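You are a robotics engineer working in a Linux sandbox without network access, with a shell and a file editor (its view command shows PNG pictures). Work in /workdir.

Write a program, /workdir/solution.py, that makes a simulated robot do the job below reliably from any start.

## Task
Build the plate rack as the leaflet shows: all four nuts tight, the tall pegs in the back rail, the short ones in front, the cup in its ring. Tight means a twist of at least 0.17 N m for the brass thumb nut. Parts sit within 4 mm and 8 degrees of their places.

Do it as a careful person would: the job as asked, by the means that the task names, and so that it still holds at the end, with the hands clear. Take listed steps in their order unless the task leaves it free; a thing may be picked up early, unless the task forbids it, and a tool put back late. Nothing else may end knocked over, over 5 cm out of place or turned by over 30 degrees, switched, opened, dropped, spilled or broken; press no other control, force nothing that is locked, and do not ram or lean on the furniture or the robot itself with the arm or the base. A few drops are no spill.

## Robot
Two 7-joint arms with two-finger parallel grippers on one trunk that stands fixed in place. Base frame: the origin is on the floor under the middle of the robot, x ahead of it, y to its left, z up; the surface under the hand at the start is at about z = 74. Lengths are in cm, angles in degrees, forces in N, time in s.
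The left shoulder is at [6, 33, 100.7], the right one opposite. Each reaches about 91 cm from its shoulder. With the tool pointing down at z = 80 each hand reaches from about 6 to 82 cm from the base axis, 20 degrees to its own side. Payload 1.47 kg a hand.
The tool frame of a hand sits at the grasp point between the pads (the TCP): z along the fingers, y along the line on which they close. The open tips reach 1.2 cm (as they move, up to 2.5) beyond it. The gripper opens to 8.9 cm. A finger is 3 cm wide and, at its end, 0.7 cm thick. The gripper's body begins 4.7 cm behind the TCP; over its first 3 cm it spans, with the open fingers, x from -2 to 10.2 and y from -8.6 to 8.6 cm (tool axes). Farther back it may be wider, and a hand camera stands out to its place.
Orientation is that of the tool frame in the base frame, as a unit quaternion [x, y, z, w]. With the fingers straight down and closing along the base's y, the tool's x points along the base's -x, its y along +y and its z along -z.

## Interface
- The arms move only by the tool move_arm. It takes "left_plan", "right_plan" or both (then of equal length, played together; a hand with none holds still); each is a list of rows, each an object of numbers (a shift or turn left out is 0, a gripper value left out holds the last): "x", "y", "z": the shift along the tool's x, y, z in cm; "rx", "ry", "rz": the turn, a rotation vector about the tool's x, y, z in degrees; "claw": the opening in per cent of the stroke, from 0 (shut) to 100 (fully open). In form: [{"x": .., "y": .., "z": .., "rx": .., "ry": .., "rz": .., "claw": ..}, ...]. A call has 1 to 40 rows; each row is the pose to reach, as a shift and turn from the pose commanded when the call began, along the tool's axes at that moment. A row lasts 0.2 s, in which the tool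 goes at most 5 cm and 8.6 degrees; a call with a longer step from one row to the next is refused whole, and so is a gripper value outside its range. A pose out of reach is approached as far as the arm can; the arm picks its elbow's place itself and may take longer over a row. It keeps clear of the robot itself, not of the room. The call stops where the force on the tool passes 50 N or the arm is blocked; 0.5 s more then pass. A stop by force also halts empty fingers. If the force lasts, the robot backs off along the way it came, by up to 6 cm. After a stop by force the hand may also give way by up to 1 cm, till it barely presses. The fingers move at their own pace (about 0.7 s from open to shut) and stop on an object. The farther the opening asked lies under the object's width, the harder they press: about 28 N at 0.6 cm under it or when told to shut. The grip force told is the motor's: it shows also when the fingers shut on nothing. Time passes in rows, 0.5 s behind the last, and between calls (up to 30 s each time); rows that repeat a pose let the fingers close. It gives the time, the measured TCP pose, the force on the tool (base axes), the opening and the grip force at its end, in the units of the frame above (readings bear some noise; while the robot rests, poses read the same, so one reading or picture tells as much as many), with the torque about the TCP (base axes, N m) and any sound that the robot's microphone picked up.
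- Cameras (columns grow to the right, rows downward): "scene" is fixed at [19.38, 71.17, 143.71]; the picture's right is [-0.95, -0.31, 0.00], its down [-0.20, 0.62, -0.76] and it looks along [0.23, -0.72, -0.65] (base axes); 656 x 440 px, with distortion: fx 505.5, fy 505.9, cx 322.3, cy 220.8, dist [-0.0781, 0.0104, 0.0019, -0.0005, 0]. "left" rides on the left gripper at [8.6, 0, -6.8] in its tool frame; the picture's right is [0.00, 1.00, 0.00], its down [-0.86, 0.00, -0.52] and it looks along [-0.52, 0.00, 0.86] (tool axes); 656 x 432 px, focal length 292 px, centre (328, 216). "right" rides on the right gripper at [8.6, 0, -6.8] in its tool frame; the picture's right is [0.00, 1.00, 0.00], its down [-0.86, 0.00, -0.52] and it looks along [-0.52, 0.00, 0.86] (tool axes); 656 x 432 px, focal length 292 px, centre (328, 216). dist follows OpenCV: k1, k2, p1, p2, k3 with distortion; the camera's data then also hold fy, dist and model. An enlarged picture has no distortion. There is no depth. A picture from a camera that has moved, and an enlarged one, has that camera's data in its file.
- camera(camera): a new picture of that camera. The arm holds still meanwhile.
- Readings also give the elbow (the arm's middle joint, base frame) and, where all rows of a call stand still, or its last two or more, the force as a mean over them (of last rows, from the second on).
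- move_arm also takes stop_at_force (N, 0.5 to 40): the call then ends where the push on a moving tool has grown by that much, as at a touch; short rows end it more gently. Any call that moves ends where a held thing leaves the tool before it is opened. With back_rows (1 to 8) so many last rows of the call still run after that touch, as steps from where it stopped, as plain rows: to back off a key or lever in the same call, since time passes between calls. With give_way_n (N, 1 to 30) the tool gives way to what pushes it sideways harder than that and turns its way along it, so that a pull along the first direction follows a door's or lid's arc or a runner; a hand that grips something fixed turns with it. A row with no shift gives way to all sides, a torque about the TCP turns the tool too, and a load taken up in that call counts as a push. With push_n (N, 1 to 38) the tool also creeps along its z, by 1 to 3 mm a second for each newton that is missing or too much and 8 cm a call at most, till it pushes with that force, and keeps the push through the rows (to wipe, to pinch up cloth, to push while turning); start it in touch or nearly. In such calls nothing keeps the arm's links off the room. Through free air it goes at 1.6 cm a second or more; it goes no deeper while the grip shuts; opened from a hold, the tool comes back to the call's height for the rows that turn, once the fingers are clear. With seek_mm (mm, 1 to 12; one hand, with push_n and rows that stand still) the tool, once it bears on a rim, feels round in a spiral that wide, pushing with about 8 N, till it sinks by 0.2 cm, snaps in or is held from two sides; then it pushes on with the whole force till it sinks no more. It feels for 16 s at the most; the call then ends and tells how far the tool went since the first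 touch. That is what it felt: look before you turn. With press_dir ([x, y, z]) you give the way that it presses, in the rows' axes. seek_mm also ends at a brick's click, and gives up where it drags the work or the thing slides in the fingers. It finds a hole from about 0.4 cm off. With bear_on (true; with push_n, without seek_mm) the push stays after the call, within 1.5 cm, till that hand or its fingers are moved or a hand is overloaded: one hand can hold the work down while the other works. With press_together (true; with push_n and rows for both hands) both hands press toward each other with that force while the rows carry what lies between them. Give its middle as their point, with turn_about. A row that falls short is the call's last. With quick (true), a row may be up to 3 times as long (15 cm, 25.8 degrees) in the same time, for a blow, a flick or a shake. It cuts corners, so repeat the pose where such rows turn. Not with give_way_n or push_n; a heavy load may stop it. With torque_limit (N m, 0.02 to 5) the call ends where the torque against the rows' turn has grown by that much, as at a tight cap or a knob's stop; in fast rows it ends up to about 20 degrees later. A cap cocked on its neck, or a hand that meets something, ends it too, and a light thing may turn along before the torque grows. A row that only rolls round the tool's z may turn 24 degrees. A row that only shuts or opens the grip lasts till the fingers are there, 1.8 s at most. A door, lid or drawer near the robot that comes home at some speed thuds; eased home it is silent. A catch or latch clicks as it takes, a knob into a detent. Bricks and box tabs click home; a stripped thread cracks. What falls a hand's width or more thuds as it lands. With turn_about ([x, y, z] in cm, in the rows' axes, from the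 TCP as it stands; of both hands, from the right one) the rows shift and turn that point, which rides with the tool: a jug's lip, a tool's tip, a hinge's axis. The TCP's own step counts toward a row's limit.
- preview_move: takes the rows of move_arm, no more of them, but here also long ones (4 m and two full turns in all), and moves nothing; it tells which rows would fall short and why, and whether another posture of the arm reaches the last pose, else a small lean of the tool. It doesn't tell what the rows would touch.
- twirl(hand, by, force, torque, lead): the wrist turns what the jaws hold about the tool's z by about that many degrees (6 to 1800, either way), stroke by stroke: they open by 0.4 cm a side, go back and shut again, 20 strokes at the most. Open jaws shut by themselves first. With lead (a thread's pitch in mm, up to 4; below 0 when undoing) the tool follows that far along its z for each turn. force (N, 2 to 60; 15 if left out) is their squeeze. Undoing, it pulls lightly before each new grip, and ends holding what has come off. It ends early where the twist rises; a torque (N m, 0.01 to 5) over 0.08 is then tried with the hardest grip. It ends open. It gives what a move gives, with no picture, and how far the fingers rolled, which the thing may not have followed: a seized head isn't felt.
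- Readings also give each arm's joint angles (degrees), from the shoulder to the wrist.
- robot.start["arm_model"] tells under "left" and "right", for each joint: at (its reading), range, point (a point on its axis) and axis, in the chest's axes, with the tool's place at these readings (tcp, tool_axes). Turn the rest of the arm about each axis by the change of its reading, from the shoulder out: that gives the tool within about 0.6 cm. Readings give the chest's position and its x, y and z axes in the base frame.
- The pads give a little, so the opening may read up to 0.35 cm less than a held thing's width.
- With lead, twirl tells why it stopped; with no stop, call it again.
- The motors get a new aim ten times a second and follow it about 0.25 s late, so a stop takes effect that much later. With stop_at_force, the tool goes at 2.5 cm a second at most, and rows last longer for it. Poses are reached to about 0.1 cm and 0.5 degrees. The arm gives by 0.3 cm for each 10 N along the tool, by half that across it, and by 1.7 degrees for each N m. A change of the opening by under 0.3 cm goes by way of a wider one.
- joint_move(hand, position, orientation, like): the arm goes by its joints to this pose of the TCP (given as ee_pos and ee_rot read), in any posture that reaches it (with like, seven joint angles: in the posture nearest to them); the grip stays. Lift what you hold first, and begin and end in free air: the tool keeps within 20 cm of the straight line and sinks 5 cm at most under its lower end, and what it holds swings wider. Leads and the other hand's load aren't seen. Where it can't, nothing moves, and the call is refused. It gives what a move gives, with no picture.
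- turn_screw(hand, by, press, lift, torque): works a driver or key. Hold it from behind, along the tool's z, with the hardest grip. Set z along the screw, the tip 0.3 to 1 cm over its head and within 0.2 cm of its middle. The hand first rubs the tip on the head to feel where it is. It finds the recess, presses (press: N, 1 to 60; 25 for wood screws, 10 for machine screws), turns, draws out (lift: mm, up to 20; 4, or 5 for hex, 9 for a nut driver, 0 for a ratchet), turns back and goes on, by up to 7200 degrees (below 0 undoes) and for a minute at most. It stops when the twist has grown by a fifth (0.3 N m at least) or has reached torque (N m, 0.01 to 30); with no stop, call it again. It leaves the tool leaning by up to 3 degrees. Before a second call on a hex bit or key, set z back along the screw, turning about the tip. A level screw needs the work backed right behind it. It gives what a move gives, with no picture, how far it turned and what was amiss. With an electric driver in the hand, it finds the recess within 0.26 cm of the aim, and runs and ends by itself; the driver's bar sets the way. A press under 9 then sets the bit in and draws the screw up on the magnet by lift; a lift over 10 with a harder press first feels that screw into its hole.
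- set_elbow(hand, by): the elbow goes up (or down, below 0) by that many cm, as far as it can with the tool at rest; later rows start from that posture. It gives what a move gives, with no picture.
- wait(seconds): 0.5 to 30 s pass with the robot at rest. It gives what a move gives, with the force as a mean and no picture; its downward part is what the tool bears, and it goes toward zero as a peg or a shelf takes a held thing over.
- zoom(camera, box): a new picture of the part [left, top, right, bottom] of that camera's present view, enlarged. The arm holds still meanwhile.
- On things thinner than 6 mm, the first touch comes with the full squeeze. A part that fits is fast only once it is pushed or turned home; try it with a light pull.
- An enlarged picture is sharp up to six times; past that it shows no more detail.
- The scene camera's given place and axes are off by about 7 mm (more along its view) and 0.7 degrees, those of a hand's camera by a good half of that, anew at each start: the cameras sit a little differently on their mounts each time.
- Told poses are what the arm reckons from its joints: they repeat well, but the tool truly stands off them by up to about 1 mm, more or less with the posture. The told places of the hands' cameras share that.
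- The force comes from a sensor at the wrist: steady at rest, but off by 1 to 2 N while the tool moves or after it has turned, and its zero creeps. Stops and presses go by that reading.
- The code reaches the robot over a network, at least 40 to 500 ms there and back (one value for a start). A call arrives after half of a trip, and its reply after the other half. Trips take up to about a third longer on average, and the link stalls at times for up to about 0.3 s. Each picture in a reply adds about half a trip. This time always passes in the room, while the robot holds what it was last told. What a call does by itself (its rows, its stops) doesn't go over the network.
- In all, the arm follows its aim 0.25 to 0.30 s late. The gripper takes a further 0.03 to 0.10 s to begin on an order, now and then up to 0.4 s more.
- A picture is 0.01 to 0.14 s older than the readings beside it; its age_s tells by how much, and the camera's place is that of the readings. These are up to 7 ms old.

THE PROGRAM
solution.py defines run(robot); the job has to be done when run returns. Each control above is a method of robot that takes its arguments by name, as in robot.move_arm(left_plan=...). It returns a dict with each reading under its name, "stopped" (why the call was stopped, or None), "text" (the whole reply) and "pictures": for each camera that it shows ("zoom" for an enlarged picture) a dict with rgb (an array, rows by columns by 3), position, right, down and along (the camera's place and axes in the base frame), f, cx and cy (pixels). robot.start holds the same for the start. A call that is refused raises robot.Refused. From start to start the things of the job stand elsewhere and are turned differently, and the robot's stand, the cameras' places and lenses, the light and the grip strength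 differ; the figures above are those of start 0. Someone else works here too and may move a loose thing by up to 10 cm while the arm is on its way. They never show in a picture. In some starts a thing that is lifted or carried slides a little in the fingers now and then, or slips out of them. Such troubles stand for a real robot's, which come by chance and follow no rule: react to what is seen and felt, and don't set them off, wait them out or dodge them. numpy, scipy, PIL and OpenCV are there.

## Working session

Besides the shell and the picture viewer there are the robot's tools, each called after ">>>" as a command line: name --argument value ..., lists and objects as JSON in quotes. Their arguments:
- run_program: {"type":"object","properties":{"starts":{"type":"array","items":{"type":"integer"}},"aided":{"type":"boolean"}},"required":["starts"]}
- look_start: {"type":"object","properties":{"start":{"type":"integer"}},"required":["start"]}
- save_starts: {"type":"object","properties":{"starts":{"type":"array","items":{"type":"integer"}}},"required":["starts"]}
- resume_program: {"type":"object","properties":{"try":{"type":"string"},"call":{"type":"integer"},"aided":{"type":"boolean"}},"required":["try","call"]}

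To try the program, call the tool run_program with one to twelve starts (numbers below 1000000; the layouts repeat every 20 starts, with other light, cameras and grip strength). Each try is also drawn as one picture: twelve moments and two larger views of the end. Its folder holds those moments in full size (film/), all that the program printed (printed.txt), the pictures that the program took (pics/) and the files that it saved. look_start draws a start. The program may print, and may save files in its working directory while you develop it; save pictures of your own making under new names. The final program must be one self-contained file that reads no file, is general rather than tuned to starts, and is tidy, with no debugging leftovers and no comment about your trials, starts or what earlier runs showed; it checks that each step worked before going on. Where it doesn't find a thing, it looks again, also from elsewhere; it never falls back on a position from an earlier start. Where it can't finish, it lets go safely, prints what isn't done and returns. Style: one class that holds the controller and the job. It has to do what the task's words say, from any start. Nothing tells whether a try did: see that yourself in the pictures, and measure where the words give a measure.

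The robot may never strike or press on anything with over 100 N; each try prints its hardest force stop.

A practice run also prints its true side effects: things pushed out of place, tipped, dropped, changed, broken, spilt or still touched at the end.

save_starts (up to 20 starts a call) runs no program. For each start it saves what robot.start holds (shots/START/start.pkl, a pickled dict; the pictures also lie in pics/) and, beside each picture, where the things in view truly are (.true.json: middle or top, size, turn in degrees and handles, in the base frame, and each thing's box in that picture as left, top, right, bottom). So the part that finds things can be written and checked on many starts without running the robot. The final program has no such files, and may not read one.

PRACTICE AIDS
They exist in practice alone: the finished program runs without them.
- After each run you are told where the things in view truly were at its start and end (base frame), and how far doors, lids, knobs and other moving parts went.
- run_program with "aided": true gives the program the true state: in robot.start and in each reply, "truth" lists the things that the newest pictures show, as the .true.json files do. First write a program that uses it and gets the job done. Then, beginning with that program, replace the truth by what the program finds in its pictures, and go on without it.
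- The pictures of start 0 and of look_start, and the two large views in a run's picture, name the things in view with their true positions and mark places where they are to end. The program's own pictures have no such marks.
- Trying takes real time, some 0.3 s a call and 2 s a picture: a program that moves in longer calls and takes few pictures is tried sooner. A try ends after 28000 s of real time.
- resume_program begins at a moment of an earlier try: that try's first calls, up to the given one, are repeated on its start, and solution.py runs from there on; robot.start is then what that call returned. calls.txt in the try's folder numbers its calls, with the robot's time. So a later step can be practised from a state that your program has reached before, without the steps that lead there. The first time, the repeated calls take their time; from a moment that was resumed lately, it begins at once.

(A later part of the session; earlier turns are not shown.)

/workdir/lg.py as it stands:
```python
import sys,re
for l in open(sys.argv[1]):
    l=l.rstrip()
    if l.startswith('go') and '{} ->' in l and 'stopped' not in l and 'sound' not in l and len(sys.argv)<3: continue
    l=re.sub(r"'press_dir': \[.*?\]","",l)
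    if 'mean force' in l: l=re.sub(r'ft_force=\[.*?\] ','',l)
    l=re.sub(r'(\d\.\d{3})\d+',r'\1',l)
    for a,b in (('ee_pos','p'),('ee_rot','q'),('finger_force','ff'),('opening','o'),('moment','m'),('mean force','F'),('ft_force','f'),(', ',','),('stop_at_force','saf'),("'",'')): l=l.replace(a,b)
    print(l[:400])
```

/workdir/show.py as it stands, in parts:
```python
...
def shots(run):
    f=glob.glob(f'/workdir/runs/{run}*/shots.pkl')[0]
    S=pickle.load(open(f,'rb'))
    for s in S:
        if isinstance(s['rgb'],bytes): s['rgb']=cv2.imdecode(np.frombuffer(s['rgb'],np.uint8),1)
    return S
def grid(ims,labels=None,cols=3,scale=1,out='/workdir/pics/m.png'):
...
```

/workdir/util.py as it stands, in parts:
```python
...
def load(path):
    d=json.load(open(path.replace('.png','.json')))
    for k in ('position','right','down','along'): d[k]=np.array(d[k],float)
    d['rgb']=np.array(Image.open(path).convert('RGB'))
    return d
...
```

View /workdir/pics/m.png

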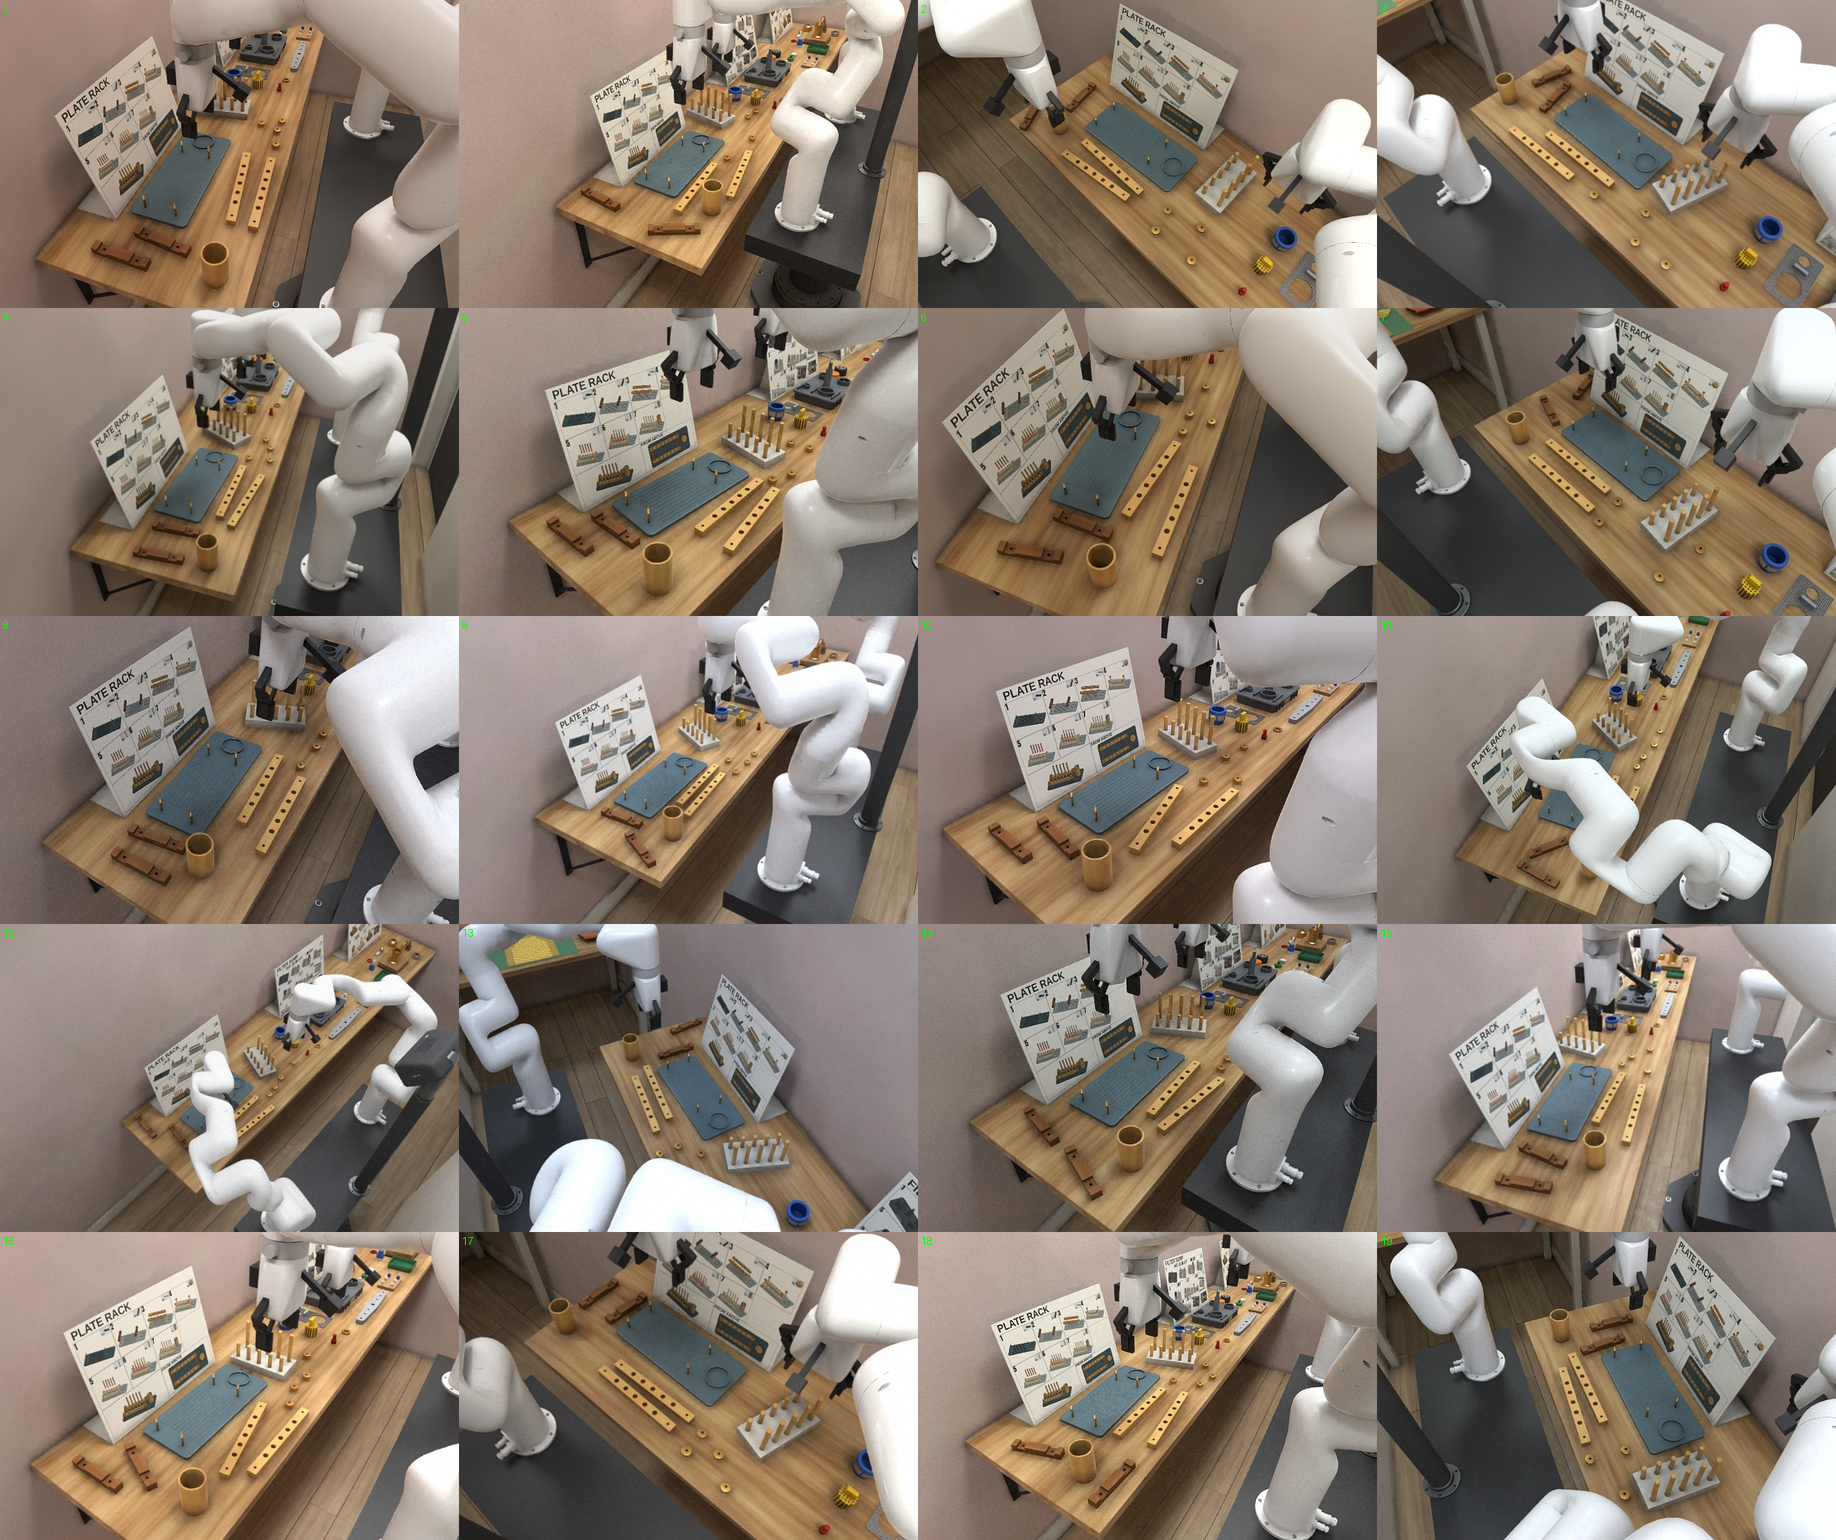

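```bash
cd /workdir && cat > lay.py <<'E'
import pickle,numpy as np,json,cv2
def truth(i):
    T={}
    for c in ('scene','left','right'):
        t=json.load(open(f'/workdir/shots/{i%20}/pics/000_{c}.true.json'))
        for o in (t if isinstance(t,list) else t['things']):
            p=o.get('middle') or o.get('top')
            T[(o['name'],tuple(p))]=o
    return list(T.values())
if __name__=='__main__':
    print(open('/workdir/shots/0/pics/000_left.true.json').read()[:900])
E
python3 lay.py
```

```text
{"time_s": 0.0, "things": [{"name": "blue drip board", "centre": [52.7, 5.8, 76.8], "size": [35.6, 15.6, 5.5], "yaw": -91.0, "tilt": 0, "foot_top_z": [74.0, 79.5], "box": [92, 134, 415, 253]}, {"name": "notched bearer", "centre": [48.7, 28.8, 75.0], "size": [2.4, 14.0, 2.0], "yaw": -96.0, "tilt": 0, "foot_top_z": [74.0, 76.0], "box": [427, 103, 494, 226]}, {"name": "peg rail", "centre": [30.4, 6.2, 75.0], "size": [25.6, 2.4, 2.0], "yaw": -87.0, "tilt": 0, "foot_top_z": [74.0, 76.0]}, {"name": "notched bearer", "centre": [55.9, 35.2, 75.0], "size": [2.4, 14.0, 2.0], "yaw": -91.0, "tilt": 0, "foot_top_z": [74.0, 76.0], "box": [467, 167, 528, 268]}, {"name": "peg rail", "centre": [36.8, 6.2, 75.0], "size": [25.6, 2.4, 2.0], "yaw": -83.0, "tilt": 0, "foot_top_z": [74.0, 76.0], "box": [103, 16, 383, 86]}, {"name": "short peg", "centre": [59.7, -24.4, 77.9], "size": [1.2, 1.2, 7.0], "yaw": -83
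```

```bash
cd /workdir && sed -i "s/p=o.get('middle') or o.get('top')/p=o['centre']/" lay.py && python3 - <<'E'
import pickle,numpy as np,json,cv2
from show import grid
from lay import truth
ims=[]
for i in range(20):
    s=pickle.load(open(f'shots/{i}/start.pkl','rb'))
    T=truth(i); b=[o for o in T if 'board' in o['name']][0]['centre']
    pg=np.array([o['centre'] for o in T if o['name'].endswith('peg')]); be=[(round(o['centre'][0]-b[0],1),round(o['centre'][1]-b[1],1),o['yaw']+90) for o in T if 'bearer' in o['name']]
    dl=np.linalg.norm(pg[:,:2]-[6,33],axis=1); dr=np.linalg.norm(pg[:,:2]-[6,-33],axis=1)
    print(i,b[:2],'peg dx max %.1f dy %.1f..%.1f'%(pg[:,0].max()-b[0],pg[:,1].min()-b[1],pg[:,1].max()-b[1]),'Lpeg %.0f-%.0f Rpeg %.0f-%.0f'%(dl.min(),dl.max(),dr.min(),dr.max()),'Rhole %.0f-%.0f'%(np.hypot(b[0]-10.2,b[1]+33-2.8),np.hypot(b[0]-1.8,b[1]+33+10.8)),be)
    p=s['pictures']['left']
    X,Y=np.meshgrid(b[0]+30-np.arange(0,25,.1),b[1]+45-np.arange(0,90,.2),indexing='ij')
    P=np.dstack([X,Y,0*X+74])-p['position']; d=P@p['along']
    im=cv2.remap(p['rgb'],(p['cx']+p['f']*(P@p['right'])/d).astype('f4'),(p['cy']+p['f']*(P@p['down'])/d).astype('f4'),cv2.INTER_LINEAR)
    for x in (20,22,24): im[int((30-x)*10),::12]=(0,255,0)
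    for x in (10,12,14): im[int((30-x)*10),::12]=(255,0,0)
    ims.append(im)
grid(ims,list(range(20)),cols=4,scale=1)
E
```

```text
0 [52.7, 5.8] peg dx max 7.7 dy -37.5..-30.2 Lpeg 71-83 Rpeg 40-54 Rhole 56-71 [(-4.0, 23.0, -6.0), (3.2, 29.4, -1.0)]
1 [47.3, 24.9] peg dx max 12.4 dy -36.3..-27.4 Lpeg 53-69 Rpeg 46-60 Rhole 66-82 [(-13.7, 29.5, 30.0), (11.8, 28.9, -6.0)]
2 [60.6, 23.2] peg dx max 14.6 dy -31.5..-25.9 Lpeg 65-81 Rpeg 60-76 Rhole 73-89 [(-0.8, 28.0, 11.0), (-17.1, 34.3, 27.0)]
3 [44.8, 16.4] peg dx max 10.2 dy -31.8..-21.8 Lpeg 52-68 Rpeg 40-54 Rhole 58-74 [(-1.0, 23.8, 192.0), (4.4, 32.1, 167.0)]
4 [50.0, 8.9] peg dx max 7.8 dy -35.4..-23.6 Lpeg 62-77 Rpeg 39-53 Rhole 56-71 [(-1.3, 22.6, 4.0), (-0.6, 32.9, 6.0)]
5 [46.4, 15.5] peg dx max 5.2 dy -32.6..-24.3 Lpeg 52-67 Rpeg 36-50 Rhole 58-74 [(1.7, 21.9, 0.0), (7.4, 30.1, 1.0)]
6 [51.4, 6.6] peg dx max 6.1 dy -33.5..-24.2 Lpeg 65-76 Rpeg 38-52 Rhole 55-71 [(-2.9, 21.1, -2.0), (4.6, 31.2, 191.0)]
7 [47.9, 7.4] peg dx max 2.6 dy -31.0..-23.9 Lpeg 58-72 Rpeg 32-47 Rhole 53-69 [(12.2, 29.6, 203.0), (-4.6, 27.7, 72.0)]
8 [57.4, 20.5] peg dx max 3.9 dy -38.0..-27.1 Lpeg 60-71 Rpeg 45-59 Rhole 69-85 [(-0.5, 22.3, 9.0), (-1.7, 29.8, 183.0)]
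9 [54.9, 16.3] peg dx max 12.6 dy -38.8..-26.9 Lpeg 66-81 Rpeg 49-63 Rhole 65-80 [(0.3, 22.3, 5.0), (-12.3, 29.8, -25.0)]
10 [57.3, 2.0] peg dx max 9.6 dy -34.2..-25.2 Lpeg 73-88 Rpeg 46-61 Rhole 57-72 [(-1.2, 24.6, -8.0), (5.5, 32.5, -2.0)]
11 [55.4, 11.5] peg dx max 5.2 dy -34.9..-22.3 Lpeg 61-76 Rpeg 43-56 Rhole 61-77 [(-2.2, 26.2, 47.0), (-3.1, 35.9, -6.0)]
12 [60.1, 10.0] peg dx max 8.4 dy -36.3..-25.6 Lpeg 69-85 Rpeg 49-64 Rhole 64-79 [(14.3, 31.0, 175.0), (-0.3, 24.5, 169.0)]
13 [55.5, 13.2] peg dx max 12.2 dy -34.4..-24.4 Lpeg 65-81 Rpeg 49-64 Rhole 63-78 [(1.6, 22.9, 180.0), (11.4, 34.7, 7.0)]
14 [46.3, 24.9] peg dx max 10.9 dy -36.8..-25.5 Lpeg 54-64 Rpeg 44-59 Rhole 66-82 [(6.5, 27.4, 167.0), (-11.0, 31.0, 159.0)]
15 [57.8, 17.1] peg dx max 16.4 dy -32.5..-24.4 Lpeg 67-83 Rpeg 57-72 Rhole 67-83 [(-1.2, 24.6, -8.0), (-0.8, 33.8, 188.0)]
16 [61.7, 16.9] peg dx max 5.5 dy -28.0..-21.7 Lpeg 60-75 Rpeg 52-67 Rhole 70-85 [(0.5, 25.5, -23.0), (6.8, 32.9, 2.0)]
17 [47.4, 21.8] peg dx max 5.9 dy -37.9..-28.2 Lpeg 52-67 Rpeg 38-52 Rhole 64-80 [(1.3, 21.4, -5.0), (0.1, 32.1, -2.0)]
18 [61.9, 18.6] peg dx max 3.7 dy -35.5..-25.9 Lpeg 63-75 Rpeg 49-63 Rhole 71-87 [(-20.5, 27.4, 268.0), (2.2, 29.7, 199.0)]
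19 [46.5, 5.8] peg dx max 1.6 dy -28.8..-22.9 Lpeg 57-70 Rpeg 29-45 Rhole 51-67 [(-5.2, 21.7, 184.0), (0.9, 29.6, -1.0)]
```

View /workdir/pics/m.png

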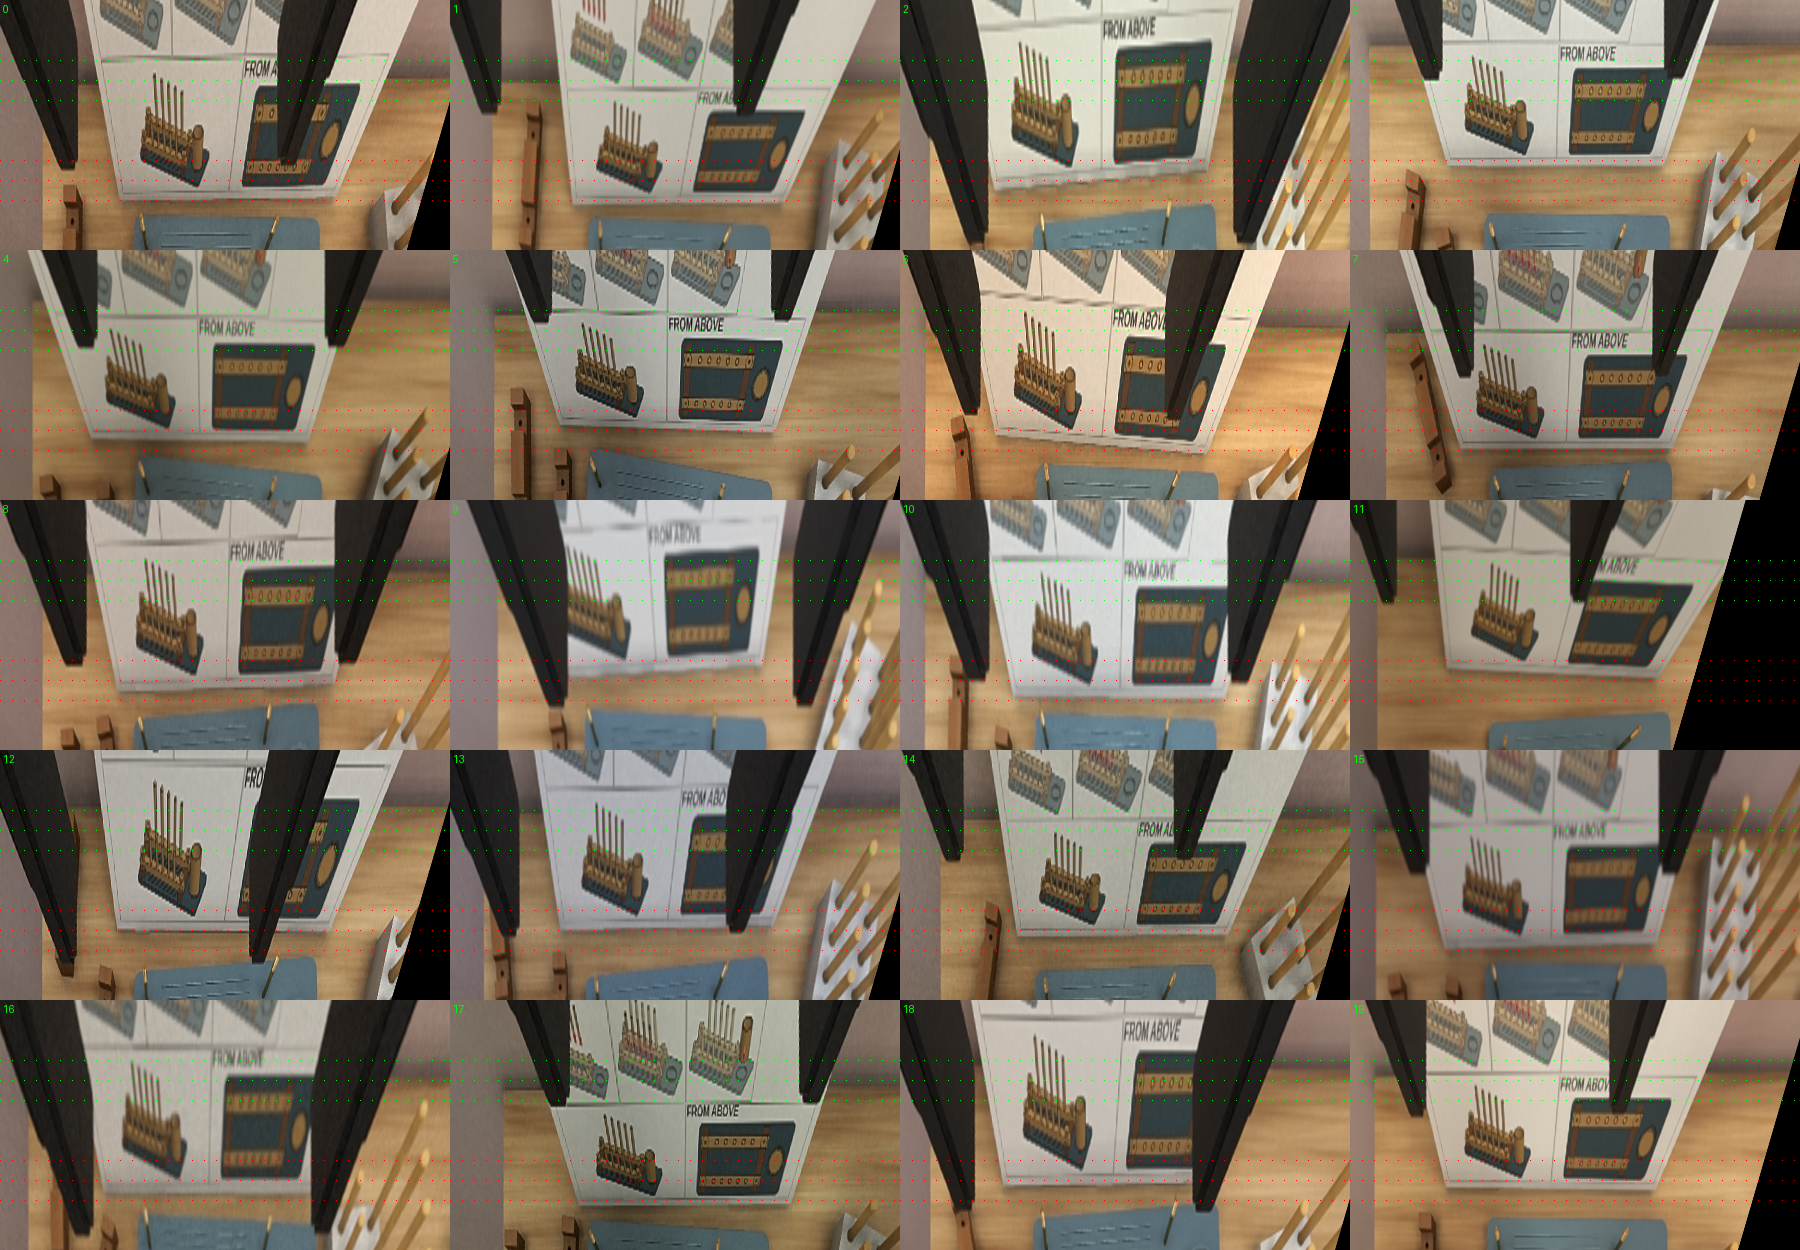

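```bash
cd /workdir && python3 lg.py runs/005_start0/printed.txt | cut -c1-230 | sed -n 18,44p; python3 - <<'E'
from show import *
for r in ('004','005','006'):
    print(r,[(i,s['tag']) for i,s in enumerate(shots(r))])
E
```

```text
(0.05,0,0) 2 [-0.04 -0.02  0.04] [0. 0. 0.] [38.8,-17.6,-39.0,134.5,-12.6,60.0,-22.5] 374.9
(0.05,0,0) 2 [0.02 0.01 0.04] [0. 0. 0.] [38.8,-17.3,-39.0,134.3,-12.4,60.0,-22.6] 376.3
(0,0,0) 8 [0.02 0.01 0.04] [0. 0. 0.] [38.8,-17.4,-39.0,134.3,-12.4,60.0,-22.6] 378.9
(1,0,0) 1 [ 0.01 -0.01  0.05] [0. 0. 0.] [39.6,-15.3,-39.2,132.8,-11.1,59.7,-23.0] 380.0
(0,0,0) 1 [-0.01 -0.02  0.06] [0. 0. 0.] [39.6,-15.3,-39.2,132.9,-11.1,59.7,-23.0] 381.3
(0,0,0) 1 [-0.01 -0.02  0.06] [0. 0. 0.] [39.6,-15.3,-39.2,132.9,-11.1,59.7,-23.0] 382.5
(0,0,0.2) 2 [-0.03 -0.01  0.06] [0. 0. 0.] [39.6,-15.2,-39.3,133.1,-11.0,59.3,-23.1] 383.9
(0,0,0.2) 2 [-0.02 -0.02  0.06] [0. 0. 0.] [39.5,-15.0,-39.3,133.3,-11.0,58.9,-23.1] 385.3
(0,0,0.2) 2 [-0.02 -0.04  0.04] [0. 0. 0.] [39.5,-14.8,-39.4,133.5,-10.9,58.6,-23.2] 386.8
real 48.157
rows left {rz: 154,z: 0.042} {torque_limit: 0.12} -> time=399.6 p=[56.8,-1.51,81.73] q=[0.209,0.978,-0.002,-0.001] f=[3.0,3.3,4.9] m=[-0.54,0.54,-0.02] o=2.55 ff=28.0
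rows left {rz: 154,z: 0.042} {torque_limit: 0.12} -> time=405.9 p=[56.8,-1.51,81.72] q=[0.209,0.978,-0.001,0.0] f=[3.5,2.9,4.9] m=[-0.5,0.55,-0.01] o=2.52 ff=27.8
rows left {rz: 154,z: 0.042} {torque_limit: 0.12} -> time=411.9 p=[56.78,-1.5,81.71] q=[0.208,0.978,-0.001,0.0] f=[3.3,3.7,4.7] m=[-0.58,0.55,-0.02] o=2.48 ff=28.1
rows left {rz: 154,z: 0.042} {torque_limit: 0.12} -> stopped=stopped in row 7 (left hand): the torque grew by the amount asked; the commanded pose is now the measured one time=417.2 p=[56.79,-1.49,81.66] q=[-0.425,0.905,-0.002,-0.
real 103.402
time=419.4 p=[56.79,-1.49,81.66] q=[-0.426,0.905,-0.002,-0.003] F=[0.8,0.98,2.2] m=[-0.3,0.24,-0.01] o=2.48 ff=27.7
rows left {rz: 3} {} -> time=421.4 p=[56.81,-1.47,81.67] q=[-0.405,0.914,-0.002,-0.003] F=[0.82,1.25,2.18] m=[-0.28,0.26,0.08] o=2.48 ff=27.9
rows left {rz: 3} {} -> time=423.5 p=[56.81,-1.47,81.67] q=[-0.38,0.925,-0.002,-0.003] F=[1.87,1.57,2.65] m=[-0.15,0.35,0.12] o=2.48 ff=28.0
rows left {rz: 3} {} -> time=425.6 p=[56.81,-1.47,81.67] q=[-0.357,0.934,-0.002,-0.003] F=[1.86,1.9,2.53] m=[-0.28,0.3,0.21] o=2.48 ff=28.0
rows left {rz: 3} {} -> time=427.6 p=[56.82,-1.47,81.67] q=[-0.331,0.943,-0.002,-0.003] F=[2.23,1.89,2.72] m=[-0.31,0.29,0.12] o=2.48 ff=27.8
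rows left {rz: 3} {} -> time=429.6 p=[56.83,-1.46,81.67] q=[-0.308,0.951,-0.002,-0.003] F=[1.79,2.0,2.99] m=[-0.48,0.23,0.23] o=2.48 ff=27.6
rows left {rz: 3} {} -> time=431.5 p=[56.85,-1.46,81.67] q=[-0.284,0.959,-0.001,-0.002] F=[2.13,2.15,3.18] m=[-0.51,0.27,0.26] o=2.52 ff=28.0
rows left {claw: 38.202} {} -> time=433.4 p=[56.85,-1.46,81.67] q=[-0.278,0.961,-0.002,-0.002] F=[2.07,2.43,2.68] m=[-0.38,0.29,0.01] o=3.39 ff=0.0
real 161.020
004 [(0, 'grip'), (1, 'over'), (2, 'down'), (3, 'grip'), (4, 'over'), (5, 'down'), (6, 'grip'), (7, 'over'), (8, 'down'), (9, 'grip'), (10, 'over'), (11, 'down'), (12, 'rails'), (13, 'grip'), (14, 'over'), (15, 'down'), (16, 'twirl'), (17, 'twirl')]
005 [(0, 'snug'), (1, 'tight'), (2, 'tight'), (3, 'rack')]
006 [(0, 'grip'), (1, 'over'), (2, 'down'), (3, 'down'), (4, 'peg'), (5, 'grip'), (6, 'held'), (7, 'over'), (8, 'in'), (9, 'after'), (10, 'peg'), (11, 'grip'), (12, 'held'), (13, 'over'), (14, 'in'), (15, 'after'), (16, 'peg'), (17, 'grip'), (18, 'held'), (19, 'over'), (20, 'in'), (21, 'after'), (22, 'cup'), (23, 'grip'), (24, 'over'), (25, 'end')]
```

```bash
cd /workdir && python3 - <<'E'
from show import *
a=shots('004');b=shots('006')
S=[a[i] for i in (0,1,2,6,7,8,13,14)]+[b[i] for i in (4,6,7,12,13,16,23,24)]
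grid([s['rgb'] for s in S],[s['tag'] for s in S],4,.7)
E
```

```text
(no output)
```

View /workdir/pics/m.png

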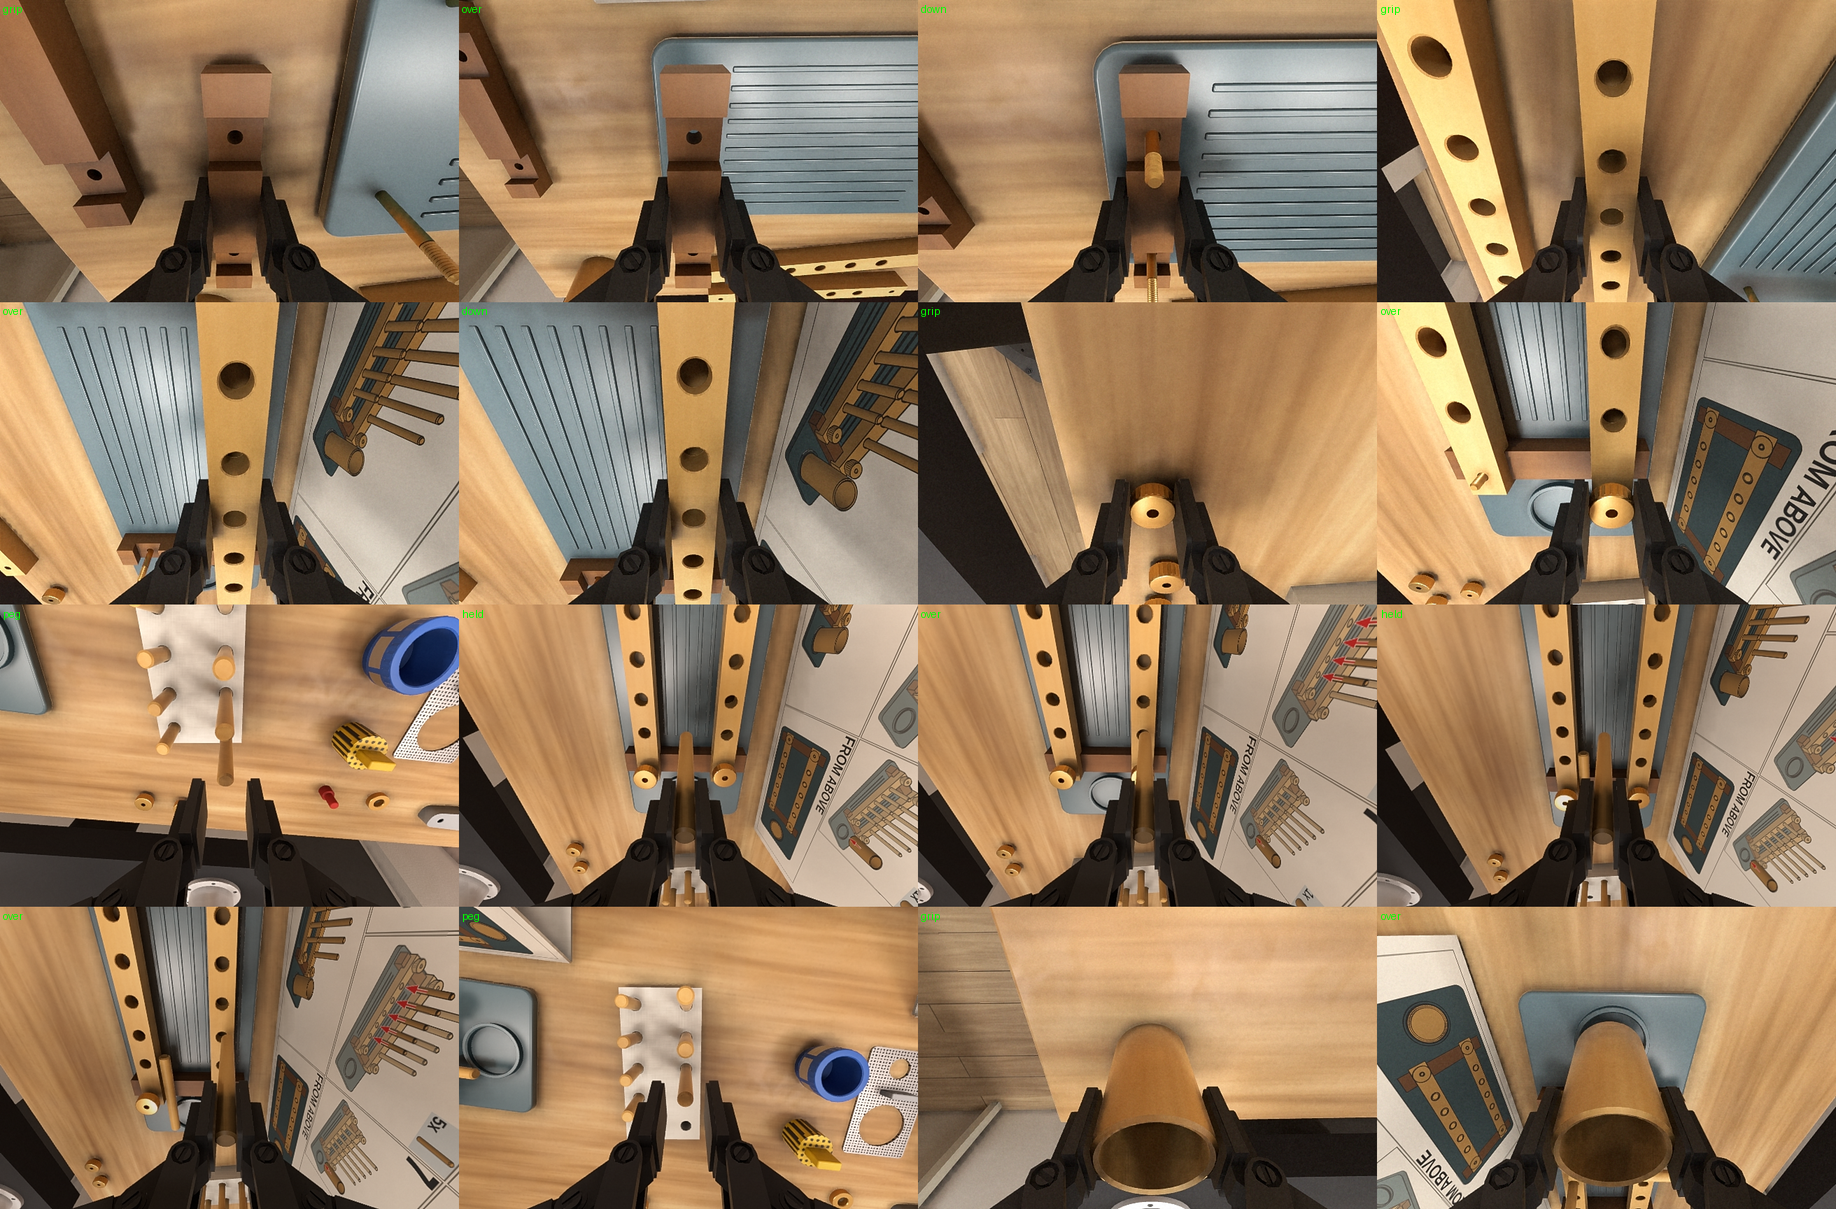

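```bash
cd /workdir && mkdir -p src && cat > src/collect.py <<'E'
import numpy as np, pickle, time, cv2
from types import SimpleNamespace as Record
from scipy.spatial.transform import Rotation as Rot

SHOULDER = {'left': np.array([6, 33, 100.7]), 'right': np.array([6, -33, 100.7])}

def pose(place=(0, 0, 0), turn=(0, 0, 0)):
    T = np.eye(4)
    T[:3, :3] = Rot.from_rotvec(np.radians(turn)).as_matrix()
    T[:3, 3] = place
    return T

def tool_pose(stance):
    return pose(stance[:3], (0, 0, stance[3])) @ pose(turn=(180, 0, 0)) @ pose(turn=(0, stance[4], 0))

def twist(T):
    return np.r_[T[:3, 3], Rot.from_matrix(T[:3, :3]).as_rotvec(degrees=True)]
inv = np.linalg.inv
MOUNT = pose((8.65, 0, -6.76), (0, -31.13, 0)) @ pose(turn=(0, 0, 90))

class B:
    def __init__(self, robot):
        self.robot = robot; self.reading = dict(robot.start); self.shots = []
        self.aim = {h: self.tool(h) for h in SHOULDER}
        self.stance = {h: self.measured_stance(h) for h in SHOULDER}
    def tool(self, h):
        T = pose(self.reading[h + '_ee_pos']); T[:3, :3] = Rot.from_quat(self.reading[h + '_ee_rot']).as_matrix(); return T
    def measured_stance(self, h):
        T = self.tool(h)
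        yaw = np.degrees(np.arctan2(T[0, 1], -T[1, 1])); d = T[:3, 3] - SHOULDER[h]
        g = np.degrees(np.arctan2(d[1], d[0])) + self.reading[h + '_joint angles'][6] * (1 if h == 'left' else -1)
        return np.r_[T[:3, 3], yaw + 360 * round((g - yaw) / 360), np.degrees(np.arctan2(T[2, 0], -T[2, 2]))]
    def go(self, h, *ways, opening=None):
        path = []; at = self.stance[h]
        for w in ways:
            w = np.array(w, float)
            n = int(max(np.linalg.norm((w - at)[:3]) / 4, np.linalg.norm((w - at)[3:]) / 7.5)) + 1
            path += [at + (w - at) * (i + 1) / n for i in range(n)]; at = w
        path += [at] * 2
        while path:
            n = 0
            while n < min(40, len(path)) and abs(path[n][3] - self.stance[h][3]) < 165: n += 1
            rows = [dict(zip(('x', 'y', 'z', 'rx', 'ry', 'rz'), map(float, twist(inv(self.aim[h]) @ tool_pose(s))))) for s in path[:n]]
            if opening is not None: rows[0]['claw'] = min(100., opening / .089)
            r = self.robot.move_arm(**{h + '_plan': rows}); self.reading.update(r)
            self.stance[h] = path[n - 1]; self.aim[h] = tool_pose(path[n - 1]); path = path[n:]
            e = twist(inv(self.aim[h]) @ self.tool(h))
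            if r['stopped'] or np.abs(e[:3]).max() > .5:
                print('STOP', r['stopped'], e.round(2), r['text'][:300]); self.aim[h] = self.tool(h); self.stance[h] = self.measured_stance(h); return
        d = at[:3] - SHOULDER[h]
        self.log.append(f"{h} {at.round(1)} e {e.round(2)} rel {at[3]-np.degrees(np.arctan2(d[1],d[0])):.0f} q {r[h+'_joint angles']} t {r['time']}")
    def shot(self, h, tag, at=None, zoom=1):
        if at is None: p = self.robot.camera(camera=h); tr = p.get('truth'); p = p['pictures'][h]
        else:
            c = inv(self.tool(h) @ MOUNT) @ np.r_[at, 1]
            w, hh = 328 / zoom, 216 / zoom
            u, v = np.clip(328 + 292 * c[0] / c[2], w, 656 - w), np.clip(216 + 292 * c[1] / c[2], hh, 432 - hh)
            p = self.robot.zoom(camera=h, box=[int(u - w), int(v - hh), int(u + w), int(v + hh)]); tr = p.get('truth'); p = p['pictures']['zoom']
        self.shots.append(dict(p, rgb=cv2.imencode('.png', p['rgb'])[1].tobytes(), hand=h, tag=tag, tool=self.tool(h), opening=self.reading[h + '_opening'], truth=tr))
    def view(self, h, tag, at, dist, yaw, tilt, **k):
        T = tool_pose([0, 0, 0, yaw, tilt]) @ MOUNT
        self.via(h, np.r_[np.array(at) - (T @ [0, -.15 * dist, dist, 1])[:3], yaw, tilt], **k); self.shot(h, tag)
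    def via(self, h, s, z=92, **k):
        a = self.stance[h].copy(); b = np.array(s, float); a[2] = max(a[2], z); b[2] = max(b[2], z)
        self.go(h, a, b, s, **k)

def run(robot):
    t0 = time.time()
    b = B(robot); b.log = []; L = 'left'
    T = robot.start['truth']; T = T['things'] if isinstance(T, dict) else T
    get = lambda n: [o for o in T if n in o['name']]
    bd = np.array(get('board')[0]['centre']); bd[2] = 75
    try:
        b.go('right', [38, -48, 108, b.stance['right'][3] * .6, 0])
        b.go(L, np.r_[min(b.stance[L][0], bd[0] - 3), b.stance[L][1], 105, b.stance[L][3:]])
        b.view(L, 'ov0', bd + [-3, 5, 0], 40, 0, 31, z=100)
        b.shot(L, 'ov0z', bd, 1.8)
        b.view(L, 'ovL', bd + [-5, 27, 0], 30, 60, 31)
        for o in get('bearer'):
            c = o['centre']
            if c[0] < bd[0] + 3:
                y = (o['yaw'] + 180) % 180 - 90
                b.via(L, [c[0], c[1], 87, y, 0], opening=6); b.shot(L, 'bearer')
        for o in get('cup'):
            c = o['centre']; b.via(L, [c[0], c[1], 94, 0, 0], opening=8.9); b.shot(L, 'cup')
        rs = get('rail'); rc = np.mean([o['centre'] for o in rs], 0) if rs else bd + [-17, 0, 0]
        for yaw, tilt, d in ((100, 25, 25), (0, 31, 20), (0, 0, 21), (-100, 25, 25)):
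            b.view(L, 'cal', rc, d, yaw, tilt, z=0)
        for o in rs[:1]:
            c = o['centre']; b.via(L, [c[0], c[1], 86, (o['yaw'] % 180) - 180, 0], z=0, opening=6); b.shot(L, 'rail')
        b.view(L, 'board', bd, 23, 0, 25, z=88, opening=8.9)
        b.via(L, np.r_[bd[:2] + [-1, 10], 86, 0, 0], z=0, opening=2.4); b.shot(L, 'preb')
        b.via(L, np.r_[bd[:2] + [0, 8], 92, -90, 0], z=0); b.shot(L, 'prer')
        b.view(L, 'ovR', bd + [-12, -24, 0], 33, -55, 35, opening=8.9)
        b.shot(L, 'ovRz', bd + [-15, -25, 0], 2)
        b.view(L, 'nuts', bd + [-17, -20, 0], 27, -90, 20)
        pg = [o['centre'] for o in T if o['name'].endswith('peg')]
        if pg:
            c = np.mean(pg, 0); b.via(L, [c[0] - 5, c[1] + 3, 94, -40, 30], opening=5); b.shot(L, 'stand'); b.shot(L, 'standz', c, 2)
    finally:
        pickle.dump(b.shots, open('shots.pkl', 'wb')); open('log.txt', 'w').write('\n'.join(b.log))
        print('robot', b.reading['time'], 'real', t0, time.time())
E
cp src/collect.py solution.py; python3 -c "
from solution import *
print(MOUNT.round(3))"; df -h /workdir | tail -1
```

```text
[[ 0.    -0.856 -0.517  8.65 ]
 [ 1.     0.     0.     0.   ]
 [ 0.    -0.517  0.856 -6.76 ]
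 [ 0.     0.     0.     1.   ]]
/dev/vda        252G  1.6G   80G   2% /
```

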